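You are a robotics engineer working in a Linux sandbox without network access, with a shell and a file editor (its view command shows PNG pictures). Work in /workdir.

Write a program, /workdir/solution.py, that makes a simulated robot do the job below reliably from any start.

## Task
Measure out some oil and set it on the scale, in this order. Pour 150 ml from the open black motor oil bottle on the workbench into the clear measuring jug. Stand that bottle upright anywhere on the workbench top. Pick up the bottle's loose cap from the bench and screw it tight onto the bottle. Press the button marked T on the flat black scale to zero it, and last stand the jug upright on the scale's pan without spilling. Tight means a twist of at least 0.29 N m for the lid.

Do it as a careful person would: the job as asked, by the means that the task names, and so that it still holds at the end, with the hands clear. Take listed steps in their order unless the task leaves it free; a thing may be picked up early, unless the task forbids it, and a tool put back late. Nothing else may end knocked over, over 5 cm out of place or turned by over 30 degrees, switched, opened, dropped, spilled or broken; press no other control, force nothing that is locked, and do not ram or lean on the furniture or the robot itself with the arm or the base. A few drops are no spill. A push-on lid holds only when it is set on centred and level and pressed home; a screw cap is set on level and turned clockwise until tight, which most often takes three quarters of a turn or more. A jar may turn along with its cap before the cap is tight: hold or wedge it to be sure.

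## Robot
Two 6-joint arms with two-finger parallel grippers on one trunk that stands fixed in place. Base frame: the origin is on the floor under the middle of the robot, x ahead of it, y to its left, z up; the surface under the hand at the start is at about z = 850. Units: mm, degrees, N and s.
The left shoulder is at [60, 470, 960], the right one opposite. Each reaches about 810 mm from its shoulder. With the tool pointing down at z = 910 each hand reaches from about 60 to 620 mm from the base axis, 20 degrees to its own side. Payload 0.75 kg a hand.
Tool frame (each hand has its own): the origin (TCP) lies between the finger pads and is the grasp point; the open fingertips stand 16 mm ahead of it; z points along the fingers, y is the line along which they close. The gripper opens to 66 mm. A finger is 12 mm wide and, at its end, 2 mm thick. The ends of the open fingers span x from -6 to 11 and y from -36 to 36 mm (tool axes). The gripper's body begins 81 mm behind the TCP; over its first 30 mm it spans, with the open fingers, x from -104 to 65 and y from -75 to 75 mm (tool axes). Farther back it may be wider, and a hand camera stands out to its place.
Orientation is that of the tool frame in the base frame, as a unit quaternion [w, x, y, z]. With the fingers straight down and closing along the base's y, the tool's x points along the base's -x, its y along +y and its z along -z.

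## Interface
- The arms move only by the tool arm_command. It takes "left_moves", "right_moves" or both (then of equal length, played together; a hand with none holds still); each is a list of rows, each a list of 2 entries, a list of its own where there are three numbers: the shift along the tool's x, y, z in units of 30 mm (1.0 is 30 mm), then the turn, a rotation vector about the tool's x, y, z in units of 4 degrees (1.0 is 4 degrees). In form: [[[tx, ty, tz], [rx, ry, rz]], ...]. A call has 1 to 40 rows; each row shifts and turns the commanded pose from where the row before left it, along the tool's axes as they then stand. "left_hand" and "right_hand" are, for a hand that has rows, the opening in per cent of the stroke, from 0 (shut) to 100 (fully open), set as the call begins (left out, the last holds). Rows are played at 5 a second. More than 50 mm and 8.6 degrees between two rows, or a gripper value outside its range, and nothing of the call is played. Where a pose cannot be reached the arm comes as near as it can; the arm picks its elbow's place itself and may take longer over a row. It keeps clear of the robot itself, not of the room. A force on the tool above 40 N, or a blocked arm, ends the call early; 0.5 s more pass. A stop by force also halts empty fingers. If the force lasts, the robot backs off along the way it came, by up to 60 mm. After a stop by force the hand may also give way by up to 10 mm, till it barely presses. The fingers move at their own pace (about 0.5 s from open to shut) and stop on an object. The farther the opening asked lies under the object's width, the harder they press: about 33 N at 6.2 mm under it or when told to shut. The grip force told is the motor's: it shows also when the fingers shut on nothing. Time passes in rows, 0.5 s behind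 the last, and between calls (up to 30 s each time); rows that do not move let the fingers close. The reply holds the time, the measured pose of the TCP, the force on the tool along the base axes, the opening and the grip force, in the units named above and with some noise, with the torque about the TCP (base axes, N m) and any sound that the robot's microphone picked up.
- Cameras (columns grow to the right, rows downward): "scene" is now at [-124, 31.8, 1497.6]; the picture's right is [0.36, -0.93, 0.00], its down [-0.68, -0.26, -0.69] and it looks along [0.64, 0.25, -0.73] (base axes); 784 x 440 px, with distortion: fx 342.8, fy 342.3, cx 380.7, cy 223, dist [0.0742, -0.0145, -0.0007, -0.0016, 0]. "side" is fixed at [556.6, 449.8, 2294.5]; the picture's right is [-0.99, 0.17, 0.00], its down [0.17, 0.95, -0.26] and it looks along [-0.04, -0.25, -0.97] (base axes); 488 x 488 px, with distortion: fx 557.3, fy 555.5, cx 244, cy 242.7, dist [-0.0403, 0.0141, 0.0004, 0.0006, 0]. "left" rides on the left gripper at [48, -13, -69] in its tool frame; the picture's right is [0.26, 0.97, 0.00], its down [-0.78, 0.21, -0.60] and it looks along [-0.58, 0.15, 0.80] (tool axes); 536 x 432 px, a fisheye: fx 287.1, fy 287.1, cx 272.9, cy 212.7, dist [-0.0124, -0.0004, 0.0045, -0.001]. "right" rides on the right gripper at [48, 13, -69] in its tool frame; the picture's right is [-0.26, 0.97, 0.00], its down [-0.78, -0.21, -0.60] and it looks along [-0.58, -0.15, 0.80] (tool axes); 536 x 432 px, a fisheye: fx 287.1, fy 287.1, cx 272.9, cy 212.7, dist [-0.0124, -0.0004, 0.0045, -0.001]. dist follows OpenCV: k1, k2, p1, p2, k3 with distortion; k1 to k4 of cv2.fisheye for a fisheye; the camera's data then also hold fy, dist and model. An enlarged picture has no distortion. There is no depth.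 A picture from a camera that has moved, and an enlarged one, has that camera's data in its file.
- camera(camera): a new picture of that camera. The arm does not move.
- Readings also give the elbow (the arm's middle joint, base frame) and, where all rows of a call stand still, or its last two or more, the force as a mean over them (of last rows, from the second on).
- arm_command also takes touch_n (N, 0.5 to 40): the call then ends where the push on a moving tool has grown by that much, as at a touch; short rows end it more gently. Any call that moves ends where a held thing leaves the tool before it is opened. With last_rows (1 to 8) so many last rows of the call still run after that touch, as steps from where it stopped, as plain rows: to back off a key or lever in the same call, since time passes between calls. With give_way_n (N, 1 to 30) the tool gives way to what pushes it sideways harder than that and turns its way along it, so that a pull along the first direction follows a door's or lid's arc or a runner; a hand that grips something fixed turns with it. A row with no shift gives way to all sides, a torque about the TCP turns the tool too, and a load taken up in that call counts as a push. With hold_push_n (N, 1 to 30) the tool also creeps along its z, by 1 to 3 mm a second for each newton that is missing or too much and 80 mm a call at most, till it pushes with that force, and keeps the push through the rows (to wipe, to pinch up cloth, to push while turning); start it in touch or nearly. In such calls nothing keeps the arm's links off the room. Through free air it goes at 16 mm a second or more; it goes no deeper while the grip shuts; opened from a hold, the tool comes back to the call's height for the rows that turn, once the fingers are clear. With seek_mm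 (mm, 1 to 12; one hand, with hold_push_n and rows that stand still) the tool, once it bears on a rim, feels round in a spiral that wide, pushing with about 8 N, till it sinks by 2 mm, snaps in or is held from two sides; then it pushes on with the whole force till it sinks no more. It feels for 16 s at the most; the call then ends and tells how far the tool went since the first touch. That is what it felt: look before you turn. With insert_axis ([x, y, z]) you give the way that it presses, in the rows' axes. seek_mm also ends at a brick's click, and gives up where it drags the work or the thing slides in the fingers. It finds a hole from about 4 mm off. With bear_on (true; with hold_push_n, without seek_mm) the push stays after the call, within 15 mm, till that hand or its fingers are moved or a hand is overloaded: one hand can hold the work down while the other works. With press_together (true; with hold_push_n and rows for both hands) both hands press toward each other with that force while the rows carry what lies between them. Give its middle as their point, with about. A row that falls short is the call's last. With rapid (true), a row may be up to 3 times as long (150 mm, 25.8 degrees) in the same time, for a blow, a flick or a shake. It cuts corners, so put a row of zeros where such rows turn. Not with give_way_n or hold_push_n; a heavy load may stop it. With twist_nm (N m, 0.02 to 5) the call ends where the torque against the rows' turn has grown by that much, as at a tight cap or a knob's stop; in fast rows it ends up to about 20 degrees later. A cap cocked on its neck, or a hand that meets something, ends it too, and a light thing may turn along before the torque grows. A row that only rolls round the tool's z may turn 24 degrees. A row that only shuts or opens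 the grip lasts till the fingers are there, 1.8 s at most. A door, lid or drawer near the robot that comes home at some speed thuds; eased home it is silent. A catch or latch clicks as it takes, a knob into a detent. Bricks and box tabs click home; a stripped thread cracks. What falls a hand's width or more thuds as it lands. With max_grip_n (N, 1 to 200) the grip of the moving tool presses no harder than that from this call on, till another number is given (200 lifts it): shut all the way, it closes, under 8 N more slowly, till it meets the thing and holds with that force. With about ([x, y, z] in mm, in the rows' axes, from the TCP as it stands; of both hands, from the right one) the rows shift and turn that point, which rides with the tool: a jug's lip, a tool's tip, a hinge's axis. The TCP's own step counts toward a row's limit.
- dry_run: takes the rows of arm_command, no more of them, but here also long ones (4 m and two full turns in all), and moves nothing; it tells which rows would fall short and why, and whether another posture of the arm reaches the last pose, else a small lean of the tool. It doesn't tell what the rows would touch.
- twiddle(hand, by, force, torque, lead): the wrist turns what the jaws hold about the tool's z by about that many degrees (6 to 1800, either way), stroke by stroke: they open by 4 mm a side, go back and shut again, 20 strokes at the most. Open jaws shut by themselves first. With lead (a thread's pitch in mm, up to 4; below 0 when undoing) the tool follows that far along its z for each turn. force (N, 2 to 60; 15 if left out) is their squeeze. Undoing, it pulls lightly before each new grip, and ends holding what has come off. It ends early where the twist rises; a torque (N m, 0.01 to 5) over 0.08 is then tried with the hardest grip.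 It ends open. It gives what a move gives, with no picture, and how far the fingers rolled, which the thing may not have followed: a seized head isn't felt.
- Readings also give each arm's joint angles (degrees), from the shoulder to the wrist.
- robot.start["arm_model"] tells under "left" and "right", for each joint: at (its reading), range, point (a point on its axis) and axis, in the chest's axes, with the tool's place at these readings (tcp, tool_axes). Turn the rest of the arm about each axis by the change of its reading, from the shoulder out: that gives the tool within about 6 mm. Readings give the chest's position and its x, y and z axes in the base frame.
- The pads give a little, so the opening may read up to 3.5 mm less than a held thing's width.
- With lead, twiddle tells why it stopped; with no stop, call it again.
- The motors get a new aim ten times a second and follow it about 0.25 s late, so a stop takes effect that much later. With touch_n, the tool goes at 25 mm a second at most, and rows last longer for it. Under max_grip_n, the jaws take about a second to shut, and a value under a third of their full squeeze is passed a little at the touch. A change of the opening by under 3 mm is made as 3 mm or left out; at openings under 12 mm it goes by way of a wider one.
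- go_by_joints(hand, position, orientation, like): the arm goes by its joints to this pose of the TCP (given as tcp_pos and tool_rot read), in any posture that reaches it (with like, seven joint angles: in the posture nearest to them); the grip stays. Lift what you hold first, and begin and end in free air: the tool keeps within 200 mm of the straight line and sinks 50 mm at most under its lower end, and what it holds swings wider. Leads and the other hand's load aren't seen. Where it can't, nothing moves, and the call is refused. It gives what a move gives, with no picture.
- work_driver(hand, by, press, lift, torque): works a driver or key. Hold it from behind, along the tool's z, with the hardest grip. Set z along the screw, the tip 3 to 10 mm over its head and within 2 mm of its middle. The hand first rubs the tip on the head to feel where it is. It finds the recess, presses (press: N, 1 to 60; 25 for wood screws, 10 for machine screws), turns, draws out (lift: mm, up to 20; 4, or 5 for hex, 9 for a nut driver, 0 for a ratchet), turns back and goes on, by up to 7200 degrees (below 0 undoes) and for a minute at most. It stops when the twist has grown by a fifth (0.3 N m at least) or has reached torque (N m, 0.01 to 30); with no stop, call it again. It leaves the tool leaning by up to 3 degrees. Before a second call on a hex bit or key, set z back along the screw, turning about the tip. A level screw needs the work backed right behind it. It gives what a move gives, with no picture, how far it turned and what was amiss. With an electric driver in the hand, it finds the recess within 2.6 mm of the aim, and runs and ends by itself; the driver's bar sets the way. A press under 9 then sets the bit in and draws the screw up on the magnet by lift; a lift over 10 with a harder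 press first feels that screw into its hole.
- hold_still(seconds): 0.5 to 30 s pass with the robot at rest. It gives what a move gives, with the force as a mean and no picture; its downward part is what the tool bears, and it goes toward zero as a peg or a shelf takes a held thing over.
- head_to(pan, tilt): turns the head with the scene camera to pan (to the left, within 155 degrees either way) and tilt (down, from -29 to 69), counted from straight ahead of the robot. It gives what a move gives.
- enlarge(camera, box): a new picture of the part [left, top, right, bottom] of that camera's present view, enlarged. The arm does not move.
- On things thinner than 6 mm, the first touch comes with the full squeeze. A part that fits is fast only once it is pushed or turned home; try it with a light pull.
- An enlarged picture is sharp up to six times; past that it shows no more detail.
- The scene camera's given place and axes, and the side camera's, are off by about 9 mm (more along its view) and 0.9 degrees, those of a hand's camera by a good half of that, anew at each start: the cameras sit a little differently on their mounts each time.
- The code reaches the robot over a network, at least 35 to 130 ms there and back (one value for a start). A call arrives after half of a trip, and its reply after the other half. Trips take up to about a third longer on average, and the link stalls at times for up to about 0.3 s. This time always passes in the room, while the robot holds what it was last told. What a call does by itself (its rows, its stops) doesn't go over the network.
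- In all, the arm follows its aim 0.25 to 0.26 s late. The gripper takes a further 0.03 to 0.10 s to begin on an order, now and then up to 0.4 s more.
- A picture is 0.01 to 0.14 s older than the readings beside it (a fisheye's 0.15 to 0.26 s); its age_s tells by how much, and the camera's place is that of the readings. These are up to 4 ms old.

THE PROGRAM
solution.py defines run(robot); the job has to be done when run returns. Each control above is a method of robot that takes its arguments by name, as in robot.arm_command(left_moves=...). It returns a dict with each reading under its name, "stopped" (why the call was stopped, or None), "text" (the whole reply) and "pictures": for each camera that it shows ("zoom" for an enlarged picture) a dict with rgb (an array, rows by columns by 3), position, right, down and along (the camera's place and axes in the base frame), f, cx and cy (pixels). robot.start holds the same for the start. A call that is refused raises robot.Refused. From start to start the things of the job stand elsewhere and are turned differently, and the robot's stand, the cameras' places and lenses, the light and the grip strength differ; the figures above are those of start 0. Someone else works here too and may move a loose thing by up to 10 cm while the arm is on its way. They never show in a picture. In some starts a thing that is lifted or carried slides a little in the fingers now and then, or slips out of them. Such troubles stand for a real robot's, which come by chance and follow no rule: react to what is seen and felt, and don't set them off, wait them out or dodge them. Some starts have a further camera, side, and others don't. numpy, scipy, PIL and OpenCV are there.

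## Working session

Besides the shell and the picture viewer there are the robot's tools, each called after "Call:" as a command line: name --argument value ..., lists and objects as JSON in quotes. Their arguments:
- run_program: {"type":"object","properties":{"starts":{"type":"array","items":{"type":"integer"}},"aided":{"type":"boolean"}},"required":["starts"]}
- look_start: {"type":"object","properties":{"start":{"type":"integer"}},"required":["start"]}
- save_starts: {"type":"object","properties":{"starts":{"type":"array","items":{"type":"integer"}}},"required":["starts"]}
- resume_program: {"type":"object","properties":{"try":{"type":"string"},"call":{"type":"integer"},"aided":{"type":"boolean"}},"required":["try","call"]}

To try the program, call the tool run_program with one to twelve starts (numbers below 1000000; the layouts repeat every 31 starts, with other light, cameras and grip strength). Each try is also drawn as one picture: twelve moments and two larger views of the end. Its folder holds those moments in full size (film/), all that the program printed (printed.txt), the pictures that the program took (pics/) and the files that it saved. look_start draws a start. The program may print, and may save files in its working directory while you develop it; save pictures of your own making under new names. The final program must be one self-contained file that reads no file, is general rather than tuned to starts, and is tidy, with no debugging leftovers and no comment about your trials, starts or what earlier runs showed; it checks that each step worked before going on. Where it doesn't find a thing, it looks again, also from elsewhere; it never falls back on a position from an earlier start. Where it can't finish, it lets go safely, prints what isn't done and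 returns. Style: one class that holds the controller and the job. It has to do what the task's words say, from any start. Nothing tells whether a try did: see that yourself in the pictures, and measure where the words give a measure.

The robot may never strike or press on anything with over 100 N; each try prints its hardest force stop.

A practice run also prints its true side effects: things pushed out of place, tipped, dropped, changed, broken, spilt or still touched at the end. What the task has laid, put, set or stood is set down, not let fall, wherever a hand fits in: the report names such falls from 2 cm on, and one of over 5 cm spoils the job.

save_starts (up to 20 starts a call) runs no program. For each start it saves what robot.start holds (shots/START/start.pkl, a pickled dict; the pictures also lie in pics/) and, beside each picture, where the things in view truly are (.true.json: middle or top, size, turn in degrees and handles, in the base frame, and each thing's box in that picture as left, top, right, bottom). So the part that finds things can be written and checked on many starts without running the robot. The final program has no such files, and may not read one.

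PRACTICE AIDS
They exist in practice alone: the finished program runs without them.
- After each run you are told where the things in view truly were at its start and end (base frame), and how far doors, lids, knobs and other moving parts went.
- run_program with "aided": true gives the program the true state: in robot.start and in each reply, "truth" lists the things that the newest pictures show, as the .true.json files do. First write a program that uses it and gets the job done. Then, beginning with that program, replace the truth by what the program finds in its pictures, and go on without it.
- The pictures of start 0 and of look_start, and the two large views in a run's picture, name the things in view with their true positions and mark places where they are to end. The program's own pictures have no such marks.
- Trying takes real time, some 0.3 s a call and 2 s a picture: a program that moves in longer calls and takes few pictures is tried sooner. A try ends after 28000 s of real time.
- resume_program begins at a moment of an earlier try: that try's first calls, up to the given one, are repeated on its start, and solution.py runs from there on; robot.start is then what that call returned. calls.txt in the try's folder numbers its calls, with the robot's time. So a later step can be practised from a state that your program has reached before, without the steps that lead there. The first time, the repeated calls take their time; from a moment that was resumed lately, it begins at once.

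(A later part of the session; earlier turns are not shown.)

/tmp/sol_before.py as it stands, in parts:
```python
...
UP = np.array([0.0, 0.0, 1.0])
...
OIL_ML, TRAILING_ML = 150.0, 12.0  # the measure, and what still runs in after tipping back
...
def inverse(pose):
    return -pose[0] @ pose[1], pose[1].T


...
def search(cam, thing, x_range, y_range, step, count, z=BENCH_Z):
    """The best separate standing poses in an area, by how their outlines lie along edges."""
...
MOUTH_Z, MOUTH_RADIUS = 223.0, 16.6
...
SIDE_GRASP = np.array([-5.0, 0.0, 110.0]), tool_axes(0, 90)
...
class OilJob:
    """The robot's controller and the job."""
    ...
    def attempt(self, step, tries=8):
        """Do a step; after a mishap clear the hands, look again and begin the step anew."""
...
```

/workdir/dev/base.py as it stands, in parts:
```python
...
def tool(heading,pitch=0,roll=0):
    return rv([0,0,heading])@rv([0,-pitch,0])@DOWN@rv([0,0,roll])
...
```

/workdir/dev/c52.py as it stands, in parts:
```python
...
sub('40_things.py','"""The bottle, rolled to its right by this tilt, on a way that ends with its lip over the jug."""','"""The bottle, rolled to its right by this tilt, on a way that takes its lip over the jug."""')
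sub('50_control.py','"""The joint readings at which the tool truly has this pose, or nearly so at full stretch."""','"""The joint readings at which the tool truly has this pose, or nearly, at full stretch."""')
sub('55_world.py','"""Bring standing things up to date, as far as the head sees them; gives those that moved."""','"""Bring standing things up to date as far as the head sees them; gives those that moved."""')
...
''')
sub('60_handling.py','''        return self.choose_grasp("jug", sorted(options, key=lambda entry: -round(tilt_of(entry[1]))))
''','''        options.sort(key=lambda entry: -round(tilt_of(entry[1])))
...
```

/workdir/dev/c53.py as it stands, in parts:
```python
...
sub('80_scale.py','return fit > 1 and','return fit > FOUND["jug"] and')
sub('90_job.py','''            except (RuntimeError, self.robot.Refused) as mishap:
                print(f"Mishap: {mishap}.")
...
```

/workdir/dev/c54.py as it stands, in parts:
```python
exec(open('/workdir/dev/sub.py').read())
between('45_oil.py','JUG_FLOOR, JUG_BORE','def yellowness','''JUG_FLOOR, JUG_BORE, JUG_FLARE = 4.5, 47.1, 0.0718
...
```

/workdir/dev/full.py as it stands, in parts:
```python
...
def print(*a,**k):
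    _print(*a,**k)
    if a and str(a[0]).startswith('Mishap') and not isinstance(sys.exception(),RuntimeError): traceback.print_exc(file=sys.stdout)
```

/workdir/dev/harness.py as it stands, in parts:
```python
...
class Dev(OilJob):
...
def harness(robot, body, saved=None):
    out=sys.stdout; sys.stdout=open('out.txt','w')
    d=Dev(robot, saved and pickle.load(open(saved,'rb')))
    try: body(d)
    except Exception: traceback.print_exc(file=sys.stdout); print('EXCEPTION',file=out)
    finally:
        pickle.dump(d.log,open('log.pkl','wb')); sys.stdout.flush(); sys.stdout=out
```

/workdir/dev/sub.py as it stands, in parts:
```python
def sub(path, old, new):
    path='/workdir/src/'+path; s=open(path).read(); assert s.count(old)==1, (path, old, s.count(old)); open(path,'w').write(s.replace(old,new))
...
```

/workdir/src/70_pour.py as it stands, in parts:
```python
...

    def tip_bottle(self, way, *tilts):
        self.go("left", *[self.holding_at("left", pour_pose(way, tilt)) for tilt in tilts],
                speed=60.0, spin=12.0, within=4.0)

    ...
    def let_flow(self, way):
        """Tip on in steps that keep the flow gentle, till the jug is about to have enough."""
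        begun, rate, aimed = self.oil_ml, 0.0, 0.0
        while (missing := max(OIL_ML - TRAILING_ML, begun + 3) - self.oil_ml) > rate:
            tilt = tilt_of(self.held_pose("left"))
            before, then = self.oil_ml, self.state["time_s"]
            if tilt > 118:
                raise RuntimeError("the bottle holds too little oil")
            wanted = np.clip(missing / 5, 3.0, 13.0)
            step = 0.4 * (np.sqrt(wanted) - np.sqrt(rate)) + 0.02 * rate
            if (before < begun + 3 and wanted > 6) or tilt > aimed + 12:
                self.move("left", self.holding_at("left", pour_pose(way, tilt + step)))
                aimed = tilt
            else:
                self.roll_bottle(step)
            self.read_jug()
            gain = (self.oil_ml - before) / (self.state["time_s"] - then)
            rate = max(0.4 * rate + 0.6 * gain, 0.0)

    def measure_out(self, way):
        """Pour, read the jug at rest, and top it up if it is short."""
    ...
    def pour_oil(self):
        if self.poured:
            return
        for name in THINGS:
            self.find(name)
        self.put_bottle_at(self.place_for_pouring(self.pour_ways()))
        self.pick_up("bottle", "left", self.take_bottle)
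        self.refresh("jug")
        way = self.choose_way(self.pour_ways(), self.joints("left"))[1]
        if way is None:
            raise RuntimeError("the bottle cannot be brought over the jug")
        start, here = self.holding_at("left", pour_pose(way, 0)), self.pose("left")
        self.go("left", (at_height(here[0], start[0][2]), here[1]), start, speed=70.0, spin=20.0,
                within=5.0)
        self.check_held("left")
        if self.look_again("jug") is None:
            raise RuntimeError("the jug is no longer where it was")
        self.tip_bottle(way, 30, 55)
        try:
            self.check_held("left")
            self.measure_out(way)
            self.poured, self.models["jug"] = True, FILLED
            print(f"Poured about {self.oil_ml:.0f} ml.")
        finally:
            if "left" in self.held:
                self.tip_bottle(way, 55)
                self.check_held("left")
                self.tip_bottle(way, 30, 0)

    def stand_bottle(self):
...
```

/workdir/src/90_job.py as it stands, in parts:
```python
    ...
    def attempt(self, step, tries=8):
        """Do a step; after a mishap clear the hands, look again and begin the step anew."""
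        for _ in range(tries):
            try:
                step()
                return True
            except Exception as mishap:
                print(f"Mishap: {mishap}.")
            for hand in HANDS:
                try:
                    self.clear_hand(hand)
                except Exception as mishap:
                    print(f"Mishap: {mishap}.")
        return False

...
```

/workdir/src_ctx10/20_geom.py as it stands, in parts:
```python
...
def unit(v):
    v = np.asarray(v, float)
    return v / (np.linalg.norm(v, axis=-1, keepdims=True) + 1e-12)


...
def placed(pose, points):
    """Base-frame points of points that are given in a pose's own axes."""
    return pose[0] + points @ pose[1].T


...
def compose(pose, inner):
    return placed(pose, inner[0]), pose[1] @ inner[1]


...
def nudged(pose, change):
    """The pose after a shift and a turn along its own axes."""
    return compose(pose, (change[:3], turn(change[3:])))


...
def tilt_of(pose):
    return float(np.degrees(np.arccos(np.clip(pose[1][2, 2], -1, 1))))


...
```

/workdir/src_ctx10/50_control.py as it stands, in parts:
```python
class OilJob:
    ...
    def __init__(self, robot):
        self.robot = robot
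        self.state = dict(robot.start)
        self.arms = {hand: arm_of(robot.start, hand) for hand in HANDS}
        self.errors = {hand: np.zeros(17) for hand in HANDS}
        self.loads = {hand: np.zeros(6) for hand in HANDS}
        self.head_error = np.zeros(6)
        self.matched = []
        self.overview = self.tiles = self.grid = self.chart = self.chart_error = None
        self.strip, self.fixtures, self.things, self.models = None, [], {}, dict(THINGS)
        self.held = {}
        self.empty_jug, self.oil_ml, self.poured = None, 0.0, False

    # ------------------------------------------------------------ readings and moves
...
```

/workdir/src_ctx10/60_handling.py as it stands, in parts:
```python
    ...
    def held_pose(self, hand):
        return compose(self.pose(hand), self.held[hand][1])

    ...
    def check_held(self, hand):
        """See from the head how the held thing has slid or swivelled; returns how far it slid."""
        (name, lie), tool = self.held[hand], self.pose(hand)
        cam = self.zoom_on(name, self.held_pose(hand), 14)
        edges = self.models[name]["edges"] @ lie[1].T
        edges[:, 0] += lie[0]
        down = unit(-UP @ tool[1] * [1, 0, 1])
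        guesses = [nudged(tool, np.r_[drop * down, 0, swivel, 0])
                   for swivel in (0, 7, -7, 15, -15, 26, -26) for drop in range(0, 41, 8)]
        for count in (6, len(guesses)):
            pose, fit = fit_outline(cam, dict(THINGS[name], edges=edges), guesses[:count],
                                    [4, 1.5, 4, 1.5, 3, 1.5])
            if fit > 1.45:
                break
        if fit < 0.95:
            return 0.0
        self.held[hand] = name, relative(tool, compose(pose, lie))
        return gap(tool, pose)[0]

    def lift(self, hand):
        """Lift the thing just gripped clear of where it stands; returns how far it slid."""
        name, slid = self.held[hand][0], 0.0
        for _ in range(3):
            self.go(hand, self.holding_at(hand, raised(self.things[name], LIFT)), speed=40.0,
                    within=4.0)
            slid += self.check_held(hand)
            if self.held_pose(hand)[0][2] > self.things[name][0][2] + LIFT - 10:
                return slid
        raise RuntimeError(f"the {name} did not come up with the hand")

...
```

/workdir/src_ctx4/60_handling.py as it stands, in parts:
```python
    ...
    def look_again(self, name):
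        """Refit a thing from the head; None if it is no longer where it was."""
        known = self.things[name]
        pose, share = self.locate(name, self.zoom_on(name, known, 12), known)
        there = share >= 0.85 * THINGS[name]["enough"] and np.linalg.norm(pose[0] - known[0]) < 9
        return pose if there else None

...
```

View /workdir/view/a.png

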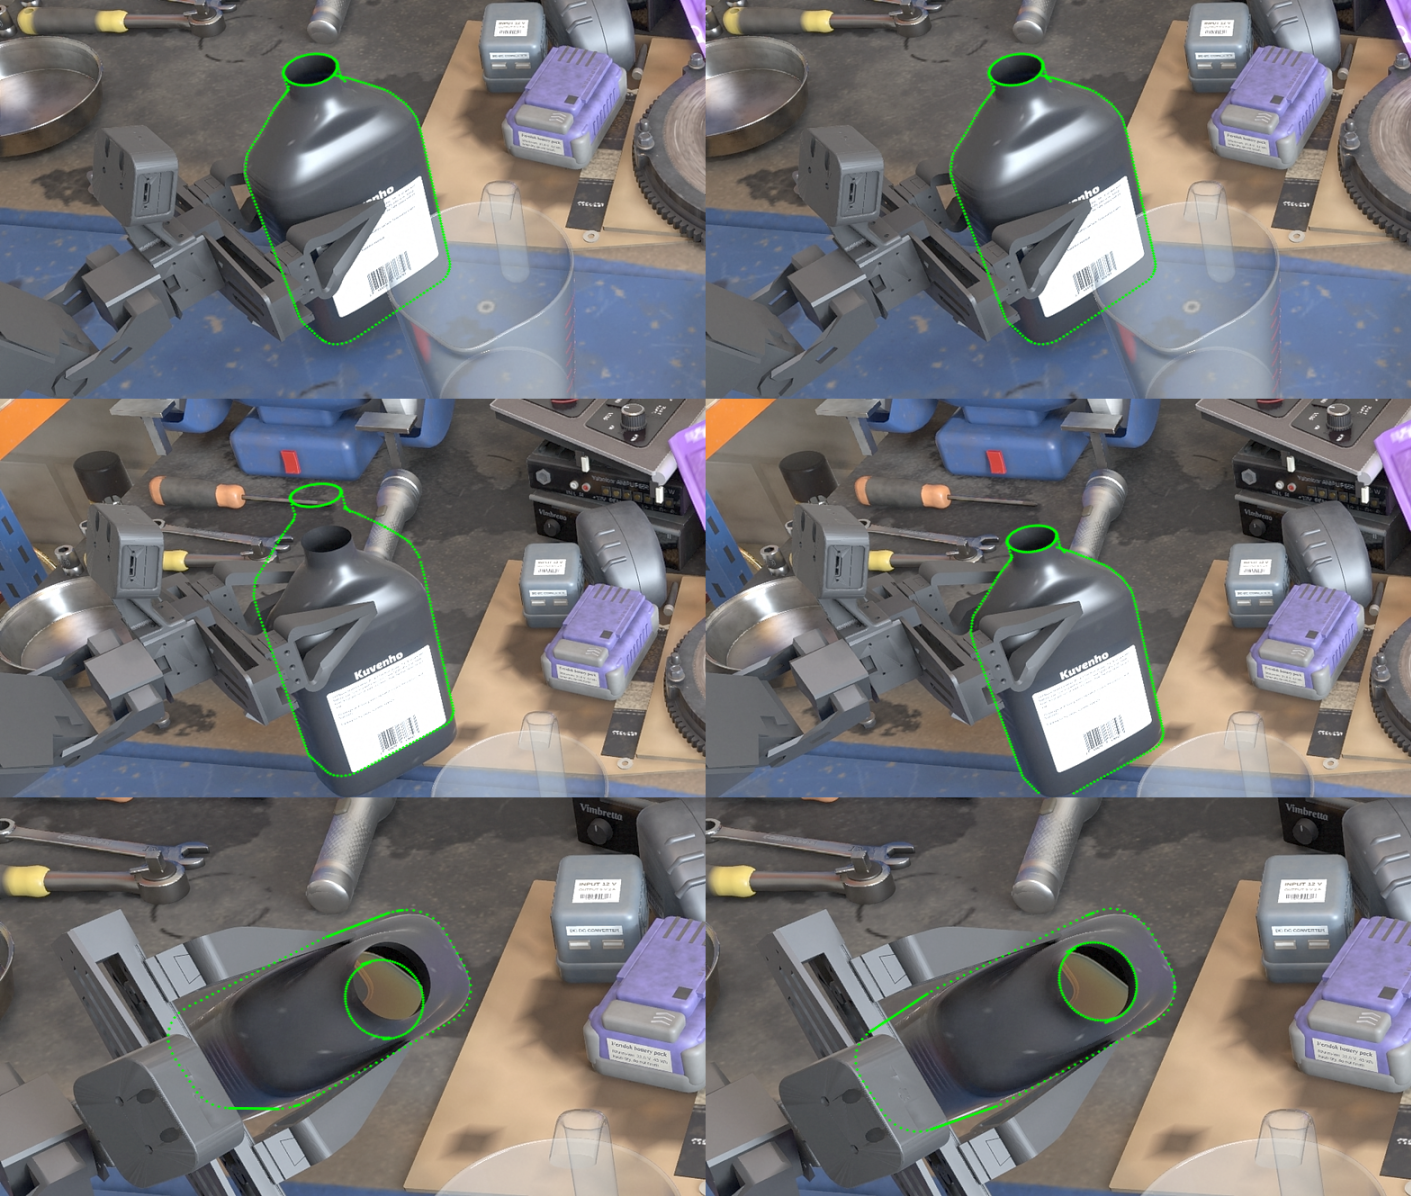

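```bash
cd /workdir && cat > dev/v72.py <<'EOF'
import glob,re,numpy as np
rows=[]
for f in sorted(glob.glob('/workdir/runs/0[3-5]*/out.txt')):
    last=None; on=None
    for l in open(f):
        m=re.match(r'\s+~ part \[4, 1.5, 4\] n=(\d+) .* (\d\.\d\d)$',l.rstrip())
        if m: last=(int(m[1]),float(m[2]))
        m=re.match(r'\s+> check_held (\w+) at \[(.*?)\] tilt ([\d.]+) tcp-in-thing \[(.*?)\] slid (\d+) o=([\d.]+)',l)
        if m and last:
            rows.append((f.split('/')[-2],m[1],float(m[3]),np.array(m[4].split(),float),int(m[5]),float(m[6]),last,float(m[2].split()[2])))
print(len(rows))
for name,sel in (('side0',lambda r:r[1]=='bottle' and r[5]>45 and r[2]<25),('side55',lambda r:r[1]=='bottle' and r[5]>45 and r[2]>25),('neck',lambda r:r[1]=='bottle' and r[5]<45),('jug',lambda r:r[1]=='jug')):
    S=[r for r in rows if sel(r)]; F=np.array([r[6][1] for r in S])
    print(name,len(S),'fit pct',np.percentile(F,[0,1,5,20,50]).round(2),'second stage',sum(r[6][0]>6 for r in S))
    if name.startswith('side'):
        D=np.array([r[3]-[-5,0,110] for r in S]); print('   dev',np.percentile(D,[0,2,50,98,100],axis=0).round(1).tolist())
        for r in S:
            if r[4]>7 or r[6][1]<1.25: print('    ',r)
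on=[]
for f in sorted(glob.glob('/workdir/runs/0[3-5]*/out.txt')):
    for l in open(f):
        m=re.search(r'read_jug t=[\d.]+ tilt=([\d.]+) V=([\d.]+)',l)
        if m and float(m[2])>0.5: on.append(float(m[1])); break
print('onset',np.percentile(on,[0,5,50,95,100]))
EOF
python3 dev/v72.py
```

```text
431
side0 123 fit pct [0.68 1.33 1.49 1.62 1.75] second stage 5
   dev [[-3.6, -3.3, -3.5], [-3.0, -2.4, -3.3], [0.0, 0.0, 0.5], [7.4, 1.7, 30.9], [9.3, 1.8, 35.8]]
     ('035_start181', 'bottle', 0.4, array([-3.800e+00,  1.000e-01,  1.252e+02]), 0, 56.7, (42, 0.68), 945.0)
     ('035_start182', 'bottle', 1.5, array([ -3.7,  -0.9, 133.9]), 24, 57.0, (6, 1.78), 850.6)
     ('043_start3011', 'bottle', 0.4, array([ -2.4,  -0.3, 135.9]), 25, 57.0, (6, 2.04), 851.2)
     ('045_start156007', 'bottle', 1.0, array([ -5.2,   1.5, 145.8]), 36, 57.2, (6, 1.85), 848.5)
side55 58 fit pct [1.44 1.45 1.5  1.59 1.73] second stage 1
   dev [[-5.6, -2.1, -6.5], [-4.2, -2.1, -4.7], [-0.4, -0.4, 0.4], [6.4, 1.4, 11.4], [6.7, 1.5, 15.2]]
     ('035_start170', 'bottle', 52.8, array([ -3.1,   0.2, 121.6]), 12, 56.8, (6, 1.68), 953.0)
     ('035_start181', 'bottle', 55.5, array([-3.800e+00,  1.000e-01,  1.252e+02]), 15, 56.7, (6, 1.63), 981.0)
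     ('038_start207', 'bottle', 54.5, array([  1.7,  -0.5, 112. ]), 9, 56.4, (6, 1.73), 984.6)
     ('045_start144430', 'bottle', 54.8, array([ -8.5,  -2.1, 117.6]), 8, 56.9, (6, 1.45), 984.4)
neck 126 fit pct [1.5  1.52 1.6  1.7  1.81] second stage 0
jug 124 fit pct [0.08 0.51 0.86 1.13 1.44] second stage 69
onset [86.55  86.834 88.98  90.552 99.33 ]
```

```bash
cd /workdir && for r in 035_start181 035_start170 045_start144430; do echo == $r; grep -n "check_held\|~ part \[4, 1.5\|Mishap\|Poured\|=== END\|TEXT" runs/$r/out.txt | cut -c1-200 | head -32; done; ls runs/035_start181; python3 - <<'EOF'
import glob,re,numpy as np
for f in sorted(glob.glob('/workdir/runs/0[3-5]*/out.txt')):
    last=None
    for l in open(f):
        m=re.match(r'\s+~ part \[4, 1.5, 4\] n=(\d+) .* (\d\.\d\d)$',l.rstrip())
        if m: last=(int(m[1]),float(m[2]))
        if l.startswith('   > check_held jug') and last and last[1]<0.95: print(f.split('/')[-2],last,l.strip()[13:110])
EOF
```

```text
== 035_start181
24:=== END prepare True {'mot': ([461.0, 410.0, 961.0], -52.0, 0), 'mea': ([457.0, 62.0, 922.0], -105.0, 0), 'par': ([400.0, -140.0, 859.0], -90.0, 0), 'lid': ([350.0, 220.0, 861.0], -90.0, 0)}
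63:   ~ part [4, 1.5, 4] n=6 [ 457.8  408.8 1095. ] 1.92
64:   > check_held bottle at [461.  408.2 878.7] tilt 0.8 tcp-in-thing [ -0.3  -1.  216.6] slid 1 o=32.8
66:   ~ part [4, 1.5, 4] n=6 [ 458.8  333.2 1092.3] 1.83
67:   > check_held bottle at [458.8 332.7 875.6] tilt 0.2 tcp-in-thing [ -0.8  -1.7 216.5] slid 1 o=32.8
97:   ~ part [4, 1.5, 4] n=6 [451.  335.9 985.6] 1.71
98:   > check_held bottle at [457.7 334.  877.4] tilt 1.0 tcp-in-thing [ -6.4   0.7 108.8] slid 1 o=57.1
101:   ~ part [4, 1.5, 4] n=6 [ 577.7  231.9 1055.4] 2.04
102:   > check_held bottle at [583.1 228.1 946.6] tilt 0.7 tcp-in-thing [ -5.5   0.7 108.2] slid 1 o=57.1
106:   ~ part [4, 1.5, 4] n=6 [ 534.3  177.5 1049.8] 2.02
107:   > check_held bottle at [595.2 239.7 985.2] tilt 53.7 tcp-in-thing [ -3.3  -0.7 110.1] slid 3 o=57.1
163:Poured about 149 ml.
165:   ~ part [4, 1.5, 4] n=6 [ 542.   179.5 1042.9] 1.63
166:   > check_held bottle at [600.3 249.6 981. ] tilt 55.5 tcp-in-thing [ -3.8   0.1 125.2] slid 15 o=56.7
168:=== END pour_oil True {'mot': ([583.0, 227.0, 1068.0], -40.0, 3), 'mea': ([457.0, 62.0, 922.0], -105.0, 0), 'par': ([400.0, -140.0, 859.0], -90.0, 0), 'lid': ([350.0, 220.0, 861.0], -90.0, 0)}
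175:   ~ part [4, 1.5, 4] n=6 [ 577.6  226.8 1069.1] 0.68
176:   ~ part [4, 1.5, 4] n=42 [ 577.6  226.8 1069.1] 0.68
177:   > check_held bottle at [582.7 223.1 945. ] tilt 0.4 tcp-in-thing [ -3.8   0.1 125.2] slid 0 o=56.7
179:   ~ part [4, 1.5, 4] n=6 [ 445.8  338.7 1007.6] 1.57
180:   > check_held bottle at [460.7 333.4 883.3] tilt 5.5 tcp-in-thing [  1.2  -0.9 123.2] slid 5 o=56.5
193:=== END stand_bottle True {'mot': ([455.0, 335.0, 961.0], -18.0, 0), 'mea': ([457.0, 62.0, 922.0], -105.0, 0), 'par': ([400.0, -140.0, 859.0], -90.0, 0), 'lid': ([350.0, 220.0, 861.0], -90.0, 0)}
269:   ~ part [4, 1.5, 4] n=6 [ 454.1  331.  1095.5] 1.74
270:   > check_held bottle at [455.4 332.9 876.1] tilt 0.6 tcp-in-thing [  0.4   0.3 220.8] slid 1 o=38.3
272:   ~ part [4, 1.5, 4] n=6 [ 329.1  121.6 1093.3] 1.92
273:   > check_held bottle at [337.6 122.7 872.7] tilt 2.2 tcp-in-thing [  2.7  -0.3 224.7] slid 5 o=38.3
313:#324   TEXT ['stopped in row 16 (left hand): the torque grew by the amount asked; the commanded pose is now the measured one'] stopped in row 16 (left hand): the torque grew by the amount asked; t
333:=== END tighten_cap True {'mot': ([337.0, 123.0, 961.0], 65.0, 0), 'mea': ([457.0, 62.0, 922.0], -105.0, 0), 'par': ([400.0, -140.0, 859.0], -90.0, 0), 'lid': ([337.0, 123.0, 1066.0], -123.0, 0)}
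353:#361   TEXT ['heard: click'] None
357:=== END zero_scale True {'mot': ([337.0, 123.0, 961.0], 65.0, 0), 'mea': ([457.0, 62.0, 922.0], -105.0, 0), 'par': ([400.0, -140.0, 859.0], -90.0, 0), 'lid': ([337.0, 123.0, 1066.0], -123.0, 0)}
384:   ~ part [4, 1.5, 4] n=6 [ 499.4   42.2 1008.7] 1.62
385:   > check_held jug at [471.1  82.  879.4] tilt 4.1 tcp-in-thing [ 29.9  43.8 128.5] slid 4 o=5.0
387:   ~ part [4, 1.5, 4] n=6 [ 439.8 -182.7 1020.4] 1.26
== 035_start170
24:=== END prepare True {'mot': ([438.0, 382.0, 961.0], -97.0, 0), 'mea': ([393.0, 148.0, 922.0], -23.0, 0), 'par': ([400.0, -90.0, 859.0], -90.0, 0), 'lid': ([350.0, 270.0, 861.0], -90.0, 0)}
61:   ~ part [4, 1.5, 4] n=6 [ 439.2  378.3 1091.6] 2.02
62:   > check_held bottle at [442.6 378.8 875.8] tilt 0.8 tcp-in-thing [ -0.    0.4 217.2] slid 1 o=33.6
64:   ~ part [4, 1.5, 4] n=6 [ 465.8  353.6 1090.3] 1.82
65:   > check_held bottle at [464.9 352.7 873.1] tilt 0.4 tcp-in-thing [  0.2  -0.4 217. ] slid 1 o=33.6
95:   ~ part [4, 1.5, 4] n=6 [460.7 354.9 987.1] 1.70
96:   > check_held bottle at [466.9 352.3 877.5] tilt 1.2 tcp-in-thing [ -6.6   0.6 110.3] slid 2 o=56.8
99:   ~ part [4, 1.5, 4] n=6 [457.2 333.6 999.9] 1.72
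100:   > check_held bottle at [463.4 330.7 889.7] tilt 0.2 tcp-in-thing [ -6.5   0.5 110.4] slid 0 o=56.8
103:   ~ part [4, 1.5, 4] n=6 [ 426.7  278.  1020.1] 1.68
104:   > check_held bottle at [470.  354.5 953. ] tilt 52.8 tcp-in-thing [ -3.1   0.2 121.6] slid 12 o=56.8
165:Poured about 154 ml.
168:   ~ part [4, 1.5, 4] n=6 [ 425.5  254.7 1035.3] 1.59
169:   > check_held bottle at [473.6 340.9 964.3] tilt 54.4 tcp-in-thing [ -4.    0.3 120.2] slid 2 o=56.6
171:=== END pour_oil True {'mot': ([458.0, 334.0, 1006.0], -24.0, 2), 'mea': ([393.0, 148.0, 922.0], -22.0, 0), 'par': ([400.0, -90.0, 859.0], -90.0, 0), 'lid': ([350.0, 270.0, 861.0], -90.0, 0)}
178:   ~ part [4, 1.5, 4] n=6 [ 457.3  332.7 1012.1] 1.65
179:   > check_held bottle at [461.3 334.7 892. ] tilt 1.8 tcp-in-thing [ -2.7   0.  119.9] slid 1 o=56.6
181:   ~ part [4, 1.5, 4] n=6 [ 461.1  353.2 1000. ] 1.73
182:   > check_held bottle at [462.6 350.5 880.1] tilt 0.8 tcp-in-thing [ -2.5   0.5 119.5] slid 1 o=56.6
193:=== END stand_bottle True {'mot': ([462.0, 356.0, 961.0], -28.0, 0), 'mea': ([393.0, 148.0, 922.0], -22.0, 0), 'par': ([400.0, -90.0, 859.0], -90.0, 0), 'lid': ([350.0, 270.0, 861.0], -90.0, 0)}
224:   ~ part [4, 1.5, 4] n=6 [ 386.1  204.6 1001.6] 1.44
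225:   ~ part [4, 1.5, 4] n=42 [ 386.1  204.6 1001.6] 1.44
226:   > check_held jug at [382.3 150.1 878.1] tilt 0.7 tcp-in-thing [-13.9  55.8 122.3] slid 4 o=3.1
228:   ~ part [4, 1.5, 4] n=6 [455.8 134.8 991.3] 1.48
229:   > check_held jug at [446.9  79.  868.5] tilt 1.1 tcp-in-thing [-10.1  57.7 131.3] slid 10 o=2.5
232:   ~ part [4, 1.5, 4] n=6 [461.9 134.4 985.8] 1.61
233:   > check_held jug at [450.3  76.2 854.9] tilt 1.2 tcp-in-thing [ -8.2  58.8 133.7] slid 3 o=2.5
304:   ~ part [4, 1.5, 4] n=6 [ 470.2  352.1 1091.8] 1.73
305:   > check_held bottle at [471.4 352.2 874.9] tilt 0.5 tcp-in-thing [ -0.6   1.5 217.9] slid 1 o=37.8
307:   ~ part [4, 1.5, 4] n=6 [ 345.8  174.4 1087.4] 1.83
308:   > check_held bottle at [355.7 174.2 869.7] tilt 2.2 tcp-in-thing [ -1.9   1.9 228.9] slid 11 o=37.8
342:Mishap: the bottle is no longer where it was.
== 045_start144430
24:=== END prepare True {}
61:   ~ part [4, 1.5, 4] n=6 [ 344.8  557.6 1090.1] 1.78
62:   > check_held bottle at [348.2 558.9 874.3] tilt 0.7 tcp-in-thing [ -1.    1.9 217.2] slid 2 o=33.6
71:   ~ part [4, 1.5, 4] n=6 [ 421.5  251.6 1088.5] 1.53
72:   > check_held bottle at [421.8 253.3 871.2] tilt 0.1 tcp-in-thing [  0.5   3.5 222.7] slid 6 o=32.9
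102:   ~ part [4, 1.5, 4] n=6 [410.9 253.9 988. ] 1.55
103:   > check_held bottle at [415.7 250.2 878.8] tilt 0.8 tcp-in-thing [ -5.1   0.1 109.3] slid 0 o=56.9
106:   ~ part [4, 1.5, 4] n=6 [ 443.3  309.7 1056.1] 1.88
107:   > check_held bottle at [447.3 306.6 946.7] tilt 0.2 tcp-in-thing [ -4.9   0.1 109.3] slid 0 o=57.1
110:   ~ part [4, 1.5, 4] n=6 [ 403.   258.7 1050.8] 1.63
111:   > check_held bottle at [463.4 321.7 984.7] tilt 52.8 tcp-in-thing [ -4.8  -2.  110.5] slid 2 o=57.1
166:Poured about 148 ml.
168:   ~ part [4, 1.5, 4] n=6 [ 405.1  257.2 1046.6] 1.45
169:   > check_held bottle at [466.5 325.  984.4] tilt 54.8 tcp-in-thing [ -8.5  -2.1 117.6] slid 8 o=56.9
171:=== END pour_oil True {}
178:   ~ part [4, 1.5, 4] n=6 [ 436.7  311.8 1071.9] 1.86
179:   > check_held bottle at [446.3 309.8 954.5] tilt 1.2 tcp-in-thing [ -6.1  -2.6 110.7] slid 7 o=56.9
181:   ~ part [4, 1.5, 4] n=6 [410.2 251.5 987.2] 1.51
182:   > check_held bottle at [416.5 249.9 876.5] tilt 0.1 tcp-in-thing [ -7.1  -2.4 112.4] slid 2 o=56.9
193:=== END stand_bottle True {}
222:   ~ part [4, 1.5, 4] n=6 [ 408.8  252.  1089.5] 1.68
223:   > check_held bottle at [410.3 253.1 873.9] tilt 0.6 tcp-in-thing [  1.2   1.1 216.2] slid 2 o=33.1
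229:   ~ part [4, 1.5, 4] n=6 [ 431.   631.8 1091.3] 1.90
230:   > check_held bottle at [433.1 630.7 875. ] tilt 0.7 tcp-in-thing [ -0.4   0.5 215.8] slid 2 o=33.1
302:   ~ part [4, 1.5, 4] n=6 [366.8 192.  998.9] 1.57
303:   > check_held jug at [324.6 156.4 876.4] tilt 0.6 tcp-in-thing [ 31.5  46.  123. ] slid 1 o=2.6
307:   ~ part [4, 1.5, 4] n=6 [404.6 187.8 996.2] 1.72
308:   > check_held jug at [401.8 132.9 872.8] tilt 0.5 tcp-in-thing [ 28.3  47.4 128.9] slid 7 o=2.6
333:   ~ part [4, 1.5, 4] n=6 [ 430.2  624.4 1089.5] 1.74
334:   > check_held bottle at [431.6 625.8 874. ] tilt 0.4 tcp-in-thing [  0.2   1.  217.3] slid 2 o=38.4
339:   ~ part [4, 1.5, 4] n=6 [ 284.4  181.8 1089.9] 1.81
340:   > check_held bottle at [290.4 185.3 872.6] tilt 1.9 tcp-in-thing [  0.6   1.3 219.6] slid 2 o=38.4
calls.txt
film
film.png
log.pkl
out.txt
pics
pour_oil.pkl
prepare.pkl
printed.txt
solution.py
stand_bottle.pkl
tighten_cap.pkl
weigh_jug.pkl
zero_scale.pkl
035_start158 (42, 0.08) jug at [405.3 131.4 877.5] tilt 0.4 tcp-in-thing [ 15.   52.1 125.8] slid 0 o=4.7
035_start158 (42, 0.45) jug at [370.3 -33.8 894.8] tilt 0.7 tcp-in-thing [ 15.   52.1 125.8] slid 0 o=4.7
035_start177 (42, 0.86) jug at [462.1  94.5 876.5] tilt 0.4 tcp-in-thing [  4.6 -56.4 129.6] slid 0 o=4.6
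035_start177 (42, 0.92) jug at [455.7  86.  877.9] tilt 1.5 tcp-in-thing [  4.6 -56.4 129.6] slid 0 o=4.3
035_start177 (42, 0.82) jug at [461.2  96.  874.7] tilt 0.4 tcp-in-thing [  4.6 -56.4 129.6] slid 0 o=4.3
035_start180 (42, 0.73) jug at [405.5 133.2 878.4] tilt 0.2 tcp-in-thing [-39.1  42.7 129.1] slid 0 o=7.9
035_start182 (42, 0.87) jug at [452.3  78.4 881.3] tilt 0.6 tcp-in-thing [ 16.7  51.8 128.5] slid 0 o=3.5
035_start182 (42, 0.91) jug at [410.9 -88.8 891.2] tilt 0.4 tcp-in-thing [ 16.7  51.8 128.5] slid 0 o=3.5
035_start182 (42, 0.86) jug at [418.3 -96.3 882.4] tilt 2.5 tcp-in-thing [ 16.7  51.8 128.5] slid 0 o=3.5
038_start207 (42, 0.9) jug at [299.8 168.5 878.9] tilt 0.4 tcp-in-thing [-34.3 -44.3 121.5] slid 0 o=3.1
038_start207 (42, 0.87) jug at [413.6 128.3 878.3] tilt 0.4 tcp-in-thing [  6.   55.9 126.7] slid 0 o=3.2
038_start207 (42, 0.84) jug at [375.2 -37.5 898.5] tilt 0.3 tcp-in-thing [  6.   55.9 126.7] slid 0 o=3.2
```

```bash
cd /workdir && python3 - <<'EOF'
exec(open('/workdir/dev/sub.py').read())
sub('60_handling.py','''        """See from the head how the held thing has slid or swivelled; returns how far it slid."""
''','''        """See from the head how far the held thing has slid or swivelled; None if it is not seen."""
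''')
sub('60_handling.py','''        down = unit(-UP @ tool[1] * [1, 0, 1])
        guesses = [nudged(tool, np.r_[drop * down, 0, swivel, 0])
                   for swivel in (0, 7, -7, 15, -15, 26, -26) for drop in range(0, 41, 8)]
''','''        down = unit(-lie[1] @ UP * [1, 0, 1])
        drops = [*range(0, 105, 8), -8, -16] if name == "bottle" else range(0, 41, 8)
        guesses = [nudged(tool, np.r_[drop * down, 0, swivel, 0])
                   for swivel in (0, 7, -7, 15, -15, 26, -26) for drop in drops]
''')
sub('60_handling.py','''        if fit < 0.95:
            return 0.0
''','''        if fit < 0.95:
            return None
''')
sub('60_handling.py','slid += self.check_held(hand)','slid += self.check_held(hand) or 0.0')
sub('70_pour.py','''    def tip_bottle(self, way, *tilts):''','''    def check_bottle(self):
        """Make sure that the bottle's mouth is still about where the grip should have it."""
        if self.check_held("left") is None:
            raise RuntimeError("the bottle is not seen in the fingers")
        mouth = placed(compose(SIDE_GRASP, self.held["left"][1]), UP * MOUTH_Z)
        if np.linalg.norm(mouth - UP * MOUTH_Z) > 24:
            raise RuntimeError("the bottle has slid in the fingers")

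    def tip_bottle(self, way, *tilts):''')
sub('70_pour.py','''        begun, rate, aimed = self.oil_ml, 0.0, 0.0
        while (missing := max(OIL_ML - TRAILING_ML, begun + 3) - self.oil_ml) > rate:
            tilt = tilt_of(self.held_pose("left"))
            before, then = self.oil_ml, self.state["time_s"]
            if tilt > 118:
                raise RuntimeError("the bottle holds too little oil")
            wanted = np.clip(missing / 5, 3.0, 13.0)
            step = 0.4 * (np.sqrt(wanted) - np.sqrt(rate)) + 0.02 * rate
            if (before < begun + 3 and wanted > 6) or tilt > aimed + 12:
''','''        begun, rate, aimed, checked = self.oil_ml, 0.0, 0.0, 0.0
        while (missing := max(OIL_ML - TRAILING_ML, begun + 3) - self.oil_ml) > rate:
            before, then = self.oil_ml, self.state["time_s"]
            wanted = np.clip(missing / 5, 3.0, 13.0)
            waiting = before < begun + 3 and wanted > 6
            tilt = tilt_of(self.held_pose("left"))
            if waiting and tilt > checked + 12:
                self.check_bottle()
                checked = tilt = tilt_of(self.held_pose("left"))
            if tilt > 118:
                self.drained = True
                raise RuntimeError("the bottle holds too little oil")
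            step = 0.4 * (np.sqrt(wanted) - np.sqrt(rate)) + 0.02 * rate
            if waiting or tilt > aimed + 12:
''')
sub('70_pour.py','''        self.check_held("left")
        if self.look_again("jug") is None:
            raise RuntimeError("the jug is no longer where it was")
        self.tip_bottle(way, 30, 55)
        try:
            self.check_held("left")
            self.measure_out(way)
''','''        self.check_bottle()
        if self.look_again("jug") is None:
            raise RuntimeError("the jug is no longer where it was")
        self.tip_bottle(way, 30, 55)
        try:
            self.measure_out(way)
''')
sub('70_pour.py','''                self.tip_bottle(way, 55)
                self.check_held("left")
                self.tip_bottle(way, 30, 0)
''','''                self.tip_bottle(way, 55, 30)
                self.check_held("left")
                self.tip_bottle(way, 0)
''')
sub('50_control.py','''        self.empty_jug, self.oil_ml, self.poured = None, 0.0, False
''','''        self.empty_jug, self.oil_ml, self.poured, self.drained = None, 0.0, False, False
''')
sub('90_job.py','''                    print(f"Mishap: {mishap}.")
        return False
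''','''                    print(f"Mishap: {mishap}.")
            if self.drained:
                break
        return False
''')
EOF
grep -n "check_held" src/*.py; sed -n 45,66p src/20_geom.py; awk 'length>100' src/*.py
```

```text
src/60_handling.py:63:    def check_held(self, hand):
src/60_handling.py:89:            slid += self.check_held(hand) or 0.0
src/60_handling.py:107:            self.check_held(hand)
src/60_handling.py:143:            self.check_held(hand)
src/70_pour.py:20:        if self.check_held("left") is None:
src/70_pour.py:112:                self.check_held("left")


def placed(pose, points):
    """Base-frame points of points that are given in a pose's own axes."""
    return pose[0] + points @ pose[1].T


def local(pose, points):
    return (points - pose[0]) @ pose[1]


def compose(pose, inner):
    return placed(pose, inner[0]), pose[1] @ inner[1]


def relative(pose, other):
    return local(pose, other[0]), pose[1].T @ other[1]


def nudged(pose, change):
    """The pose after a shift and a turn along its own axes."""
    return compose(pose, (change[:3], turn(change[3:])))
        """See from the head how far the held thing has slid or swivelled; None if it is not seen."""
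```

```bash
cd /workdir && python3 - <<'EOF'
exec(open('/workdir/dev/sub.py').read())
sub('60_handling.py','''"""See from the head how far the held thing has slid or swivelled; None if it is not seen."""''','''"""See from the head how the held thing lies now; gives how far it slid, None if unseen."""''')
EOF
awk 'length>100' src/*.py
cat > dev/e25.py <<'EOF'
def body(d):
    d.attempt(d.prepare)
    mode=int(d.state['left_tcp_pos'][0]*10+d.strip[0]+d.head_error[0]*100)%3
    d.first=True; print('MODE',mode)
    take,tip,chk=OilJob.take_bottle,OilJob.tip_bottle,OilJob.check_bottle
    def take2(s):
        global SIDE_GRASP
        g=SIDE_GRASP
        if s.first: SIDE_GRASP=(g[0]+[0,0,(42,42,32)[mode]],g[1])
        try: take(s)
        finally: SIDE_GRASP=g
    def corrupt(s):
        s.held['left']=('bottle',inverse(SIDE_GRASP)); s.first=False; print('CORRUPTED')
    def chk2(s):
        if s.first and mode: return
        if s.first: corrupt(s)
        chk(s)
    def tip2(s,way,*t):
        if s.first: tip(s,way,30); corrupt(s); t=t[1:]
        tip(s,way,*t)
    Dev.take_bottle,Dev.tip_bottle,Dev.check_bottle=take2,tip2,chk2
    d.attempt(d.pour_oil,3); d.attempt(d.stand_bottle)
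def run(robot): harness(robot, body)
EOF
dev/b.sh dev/e25.py
```

```text
built
```

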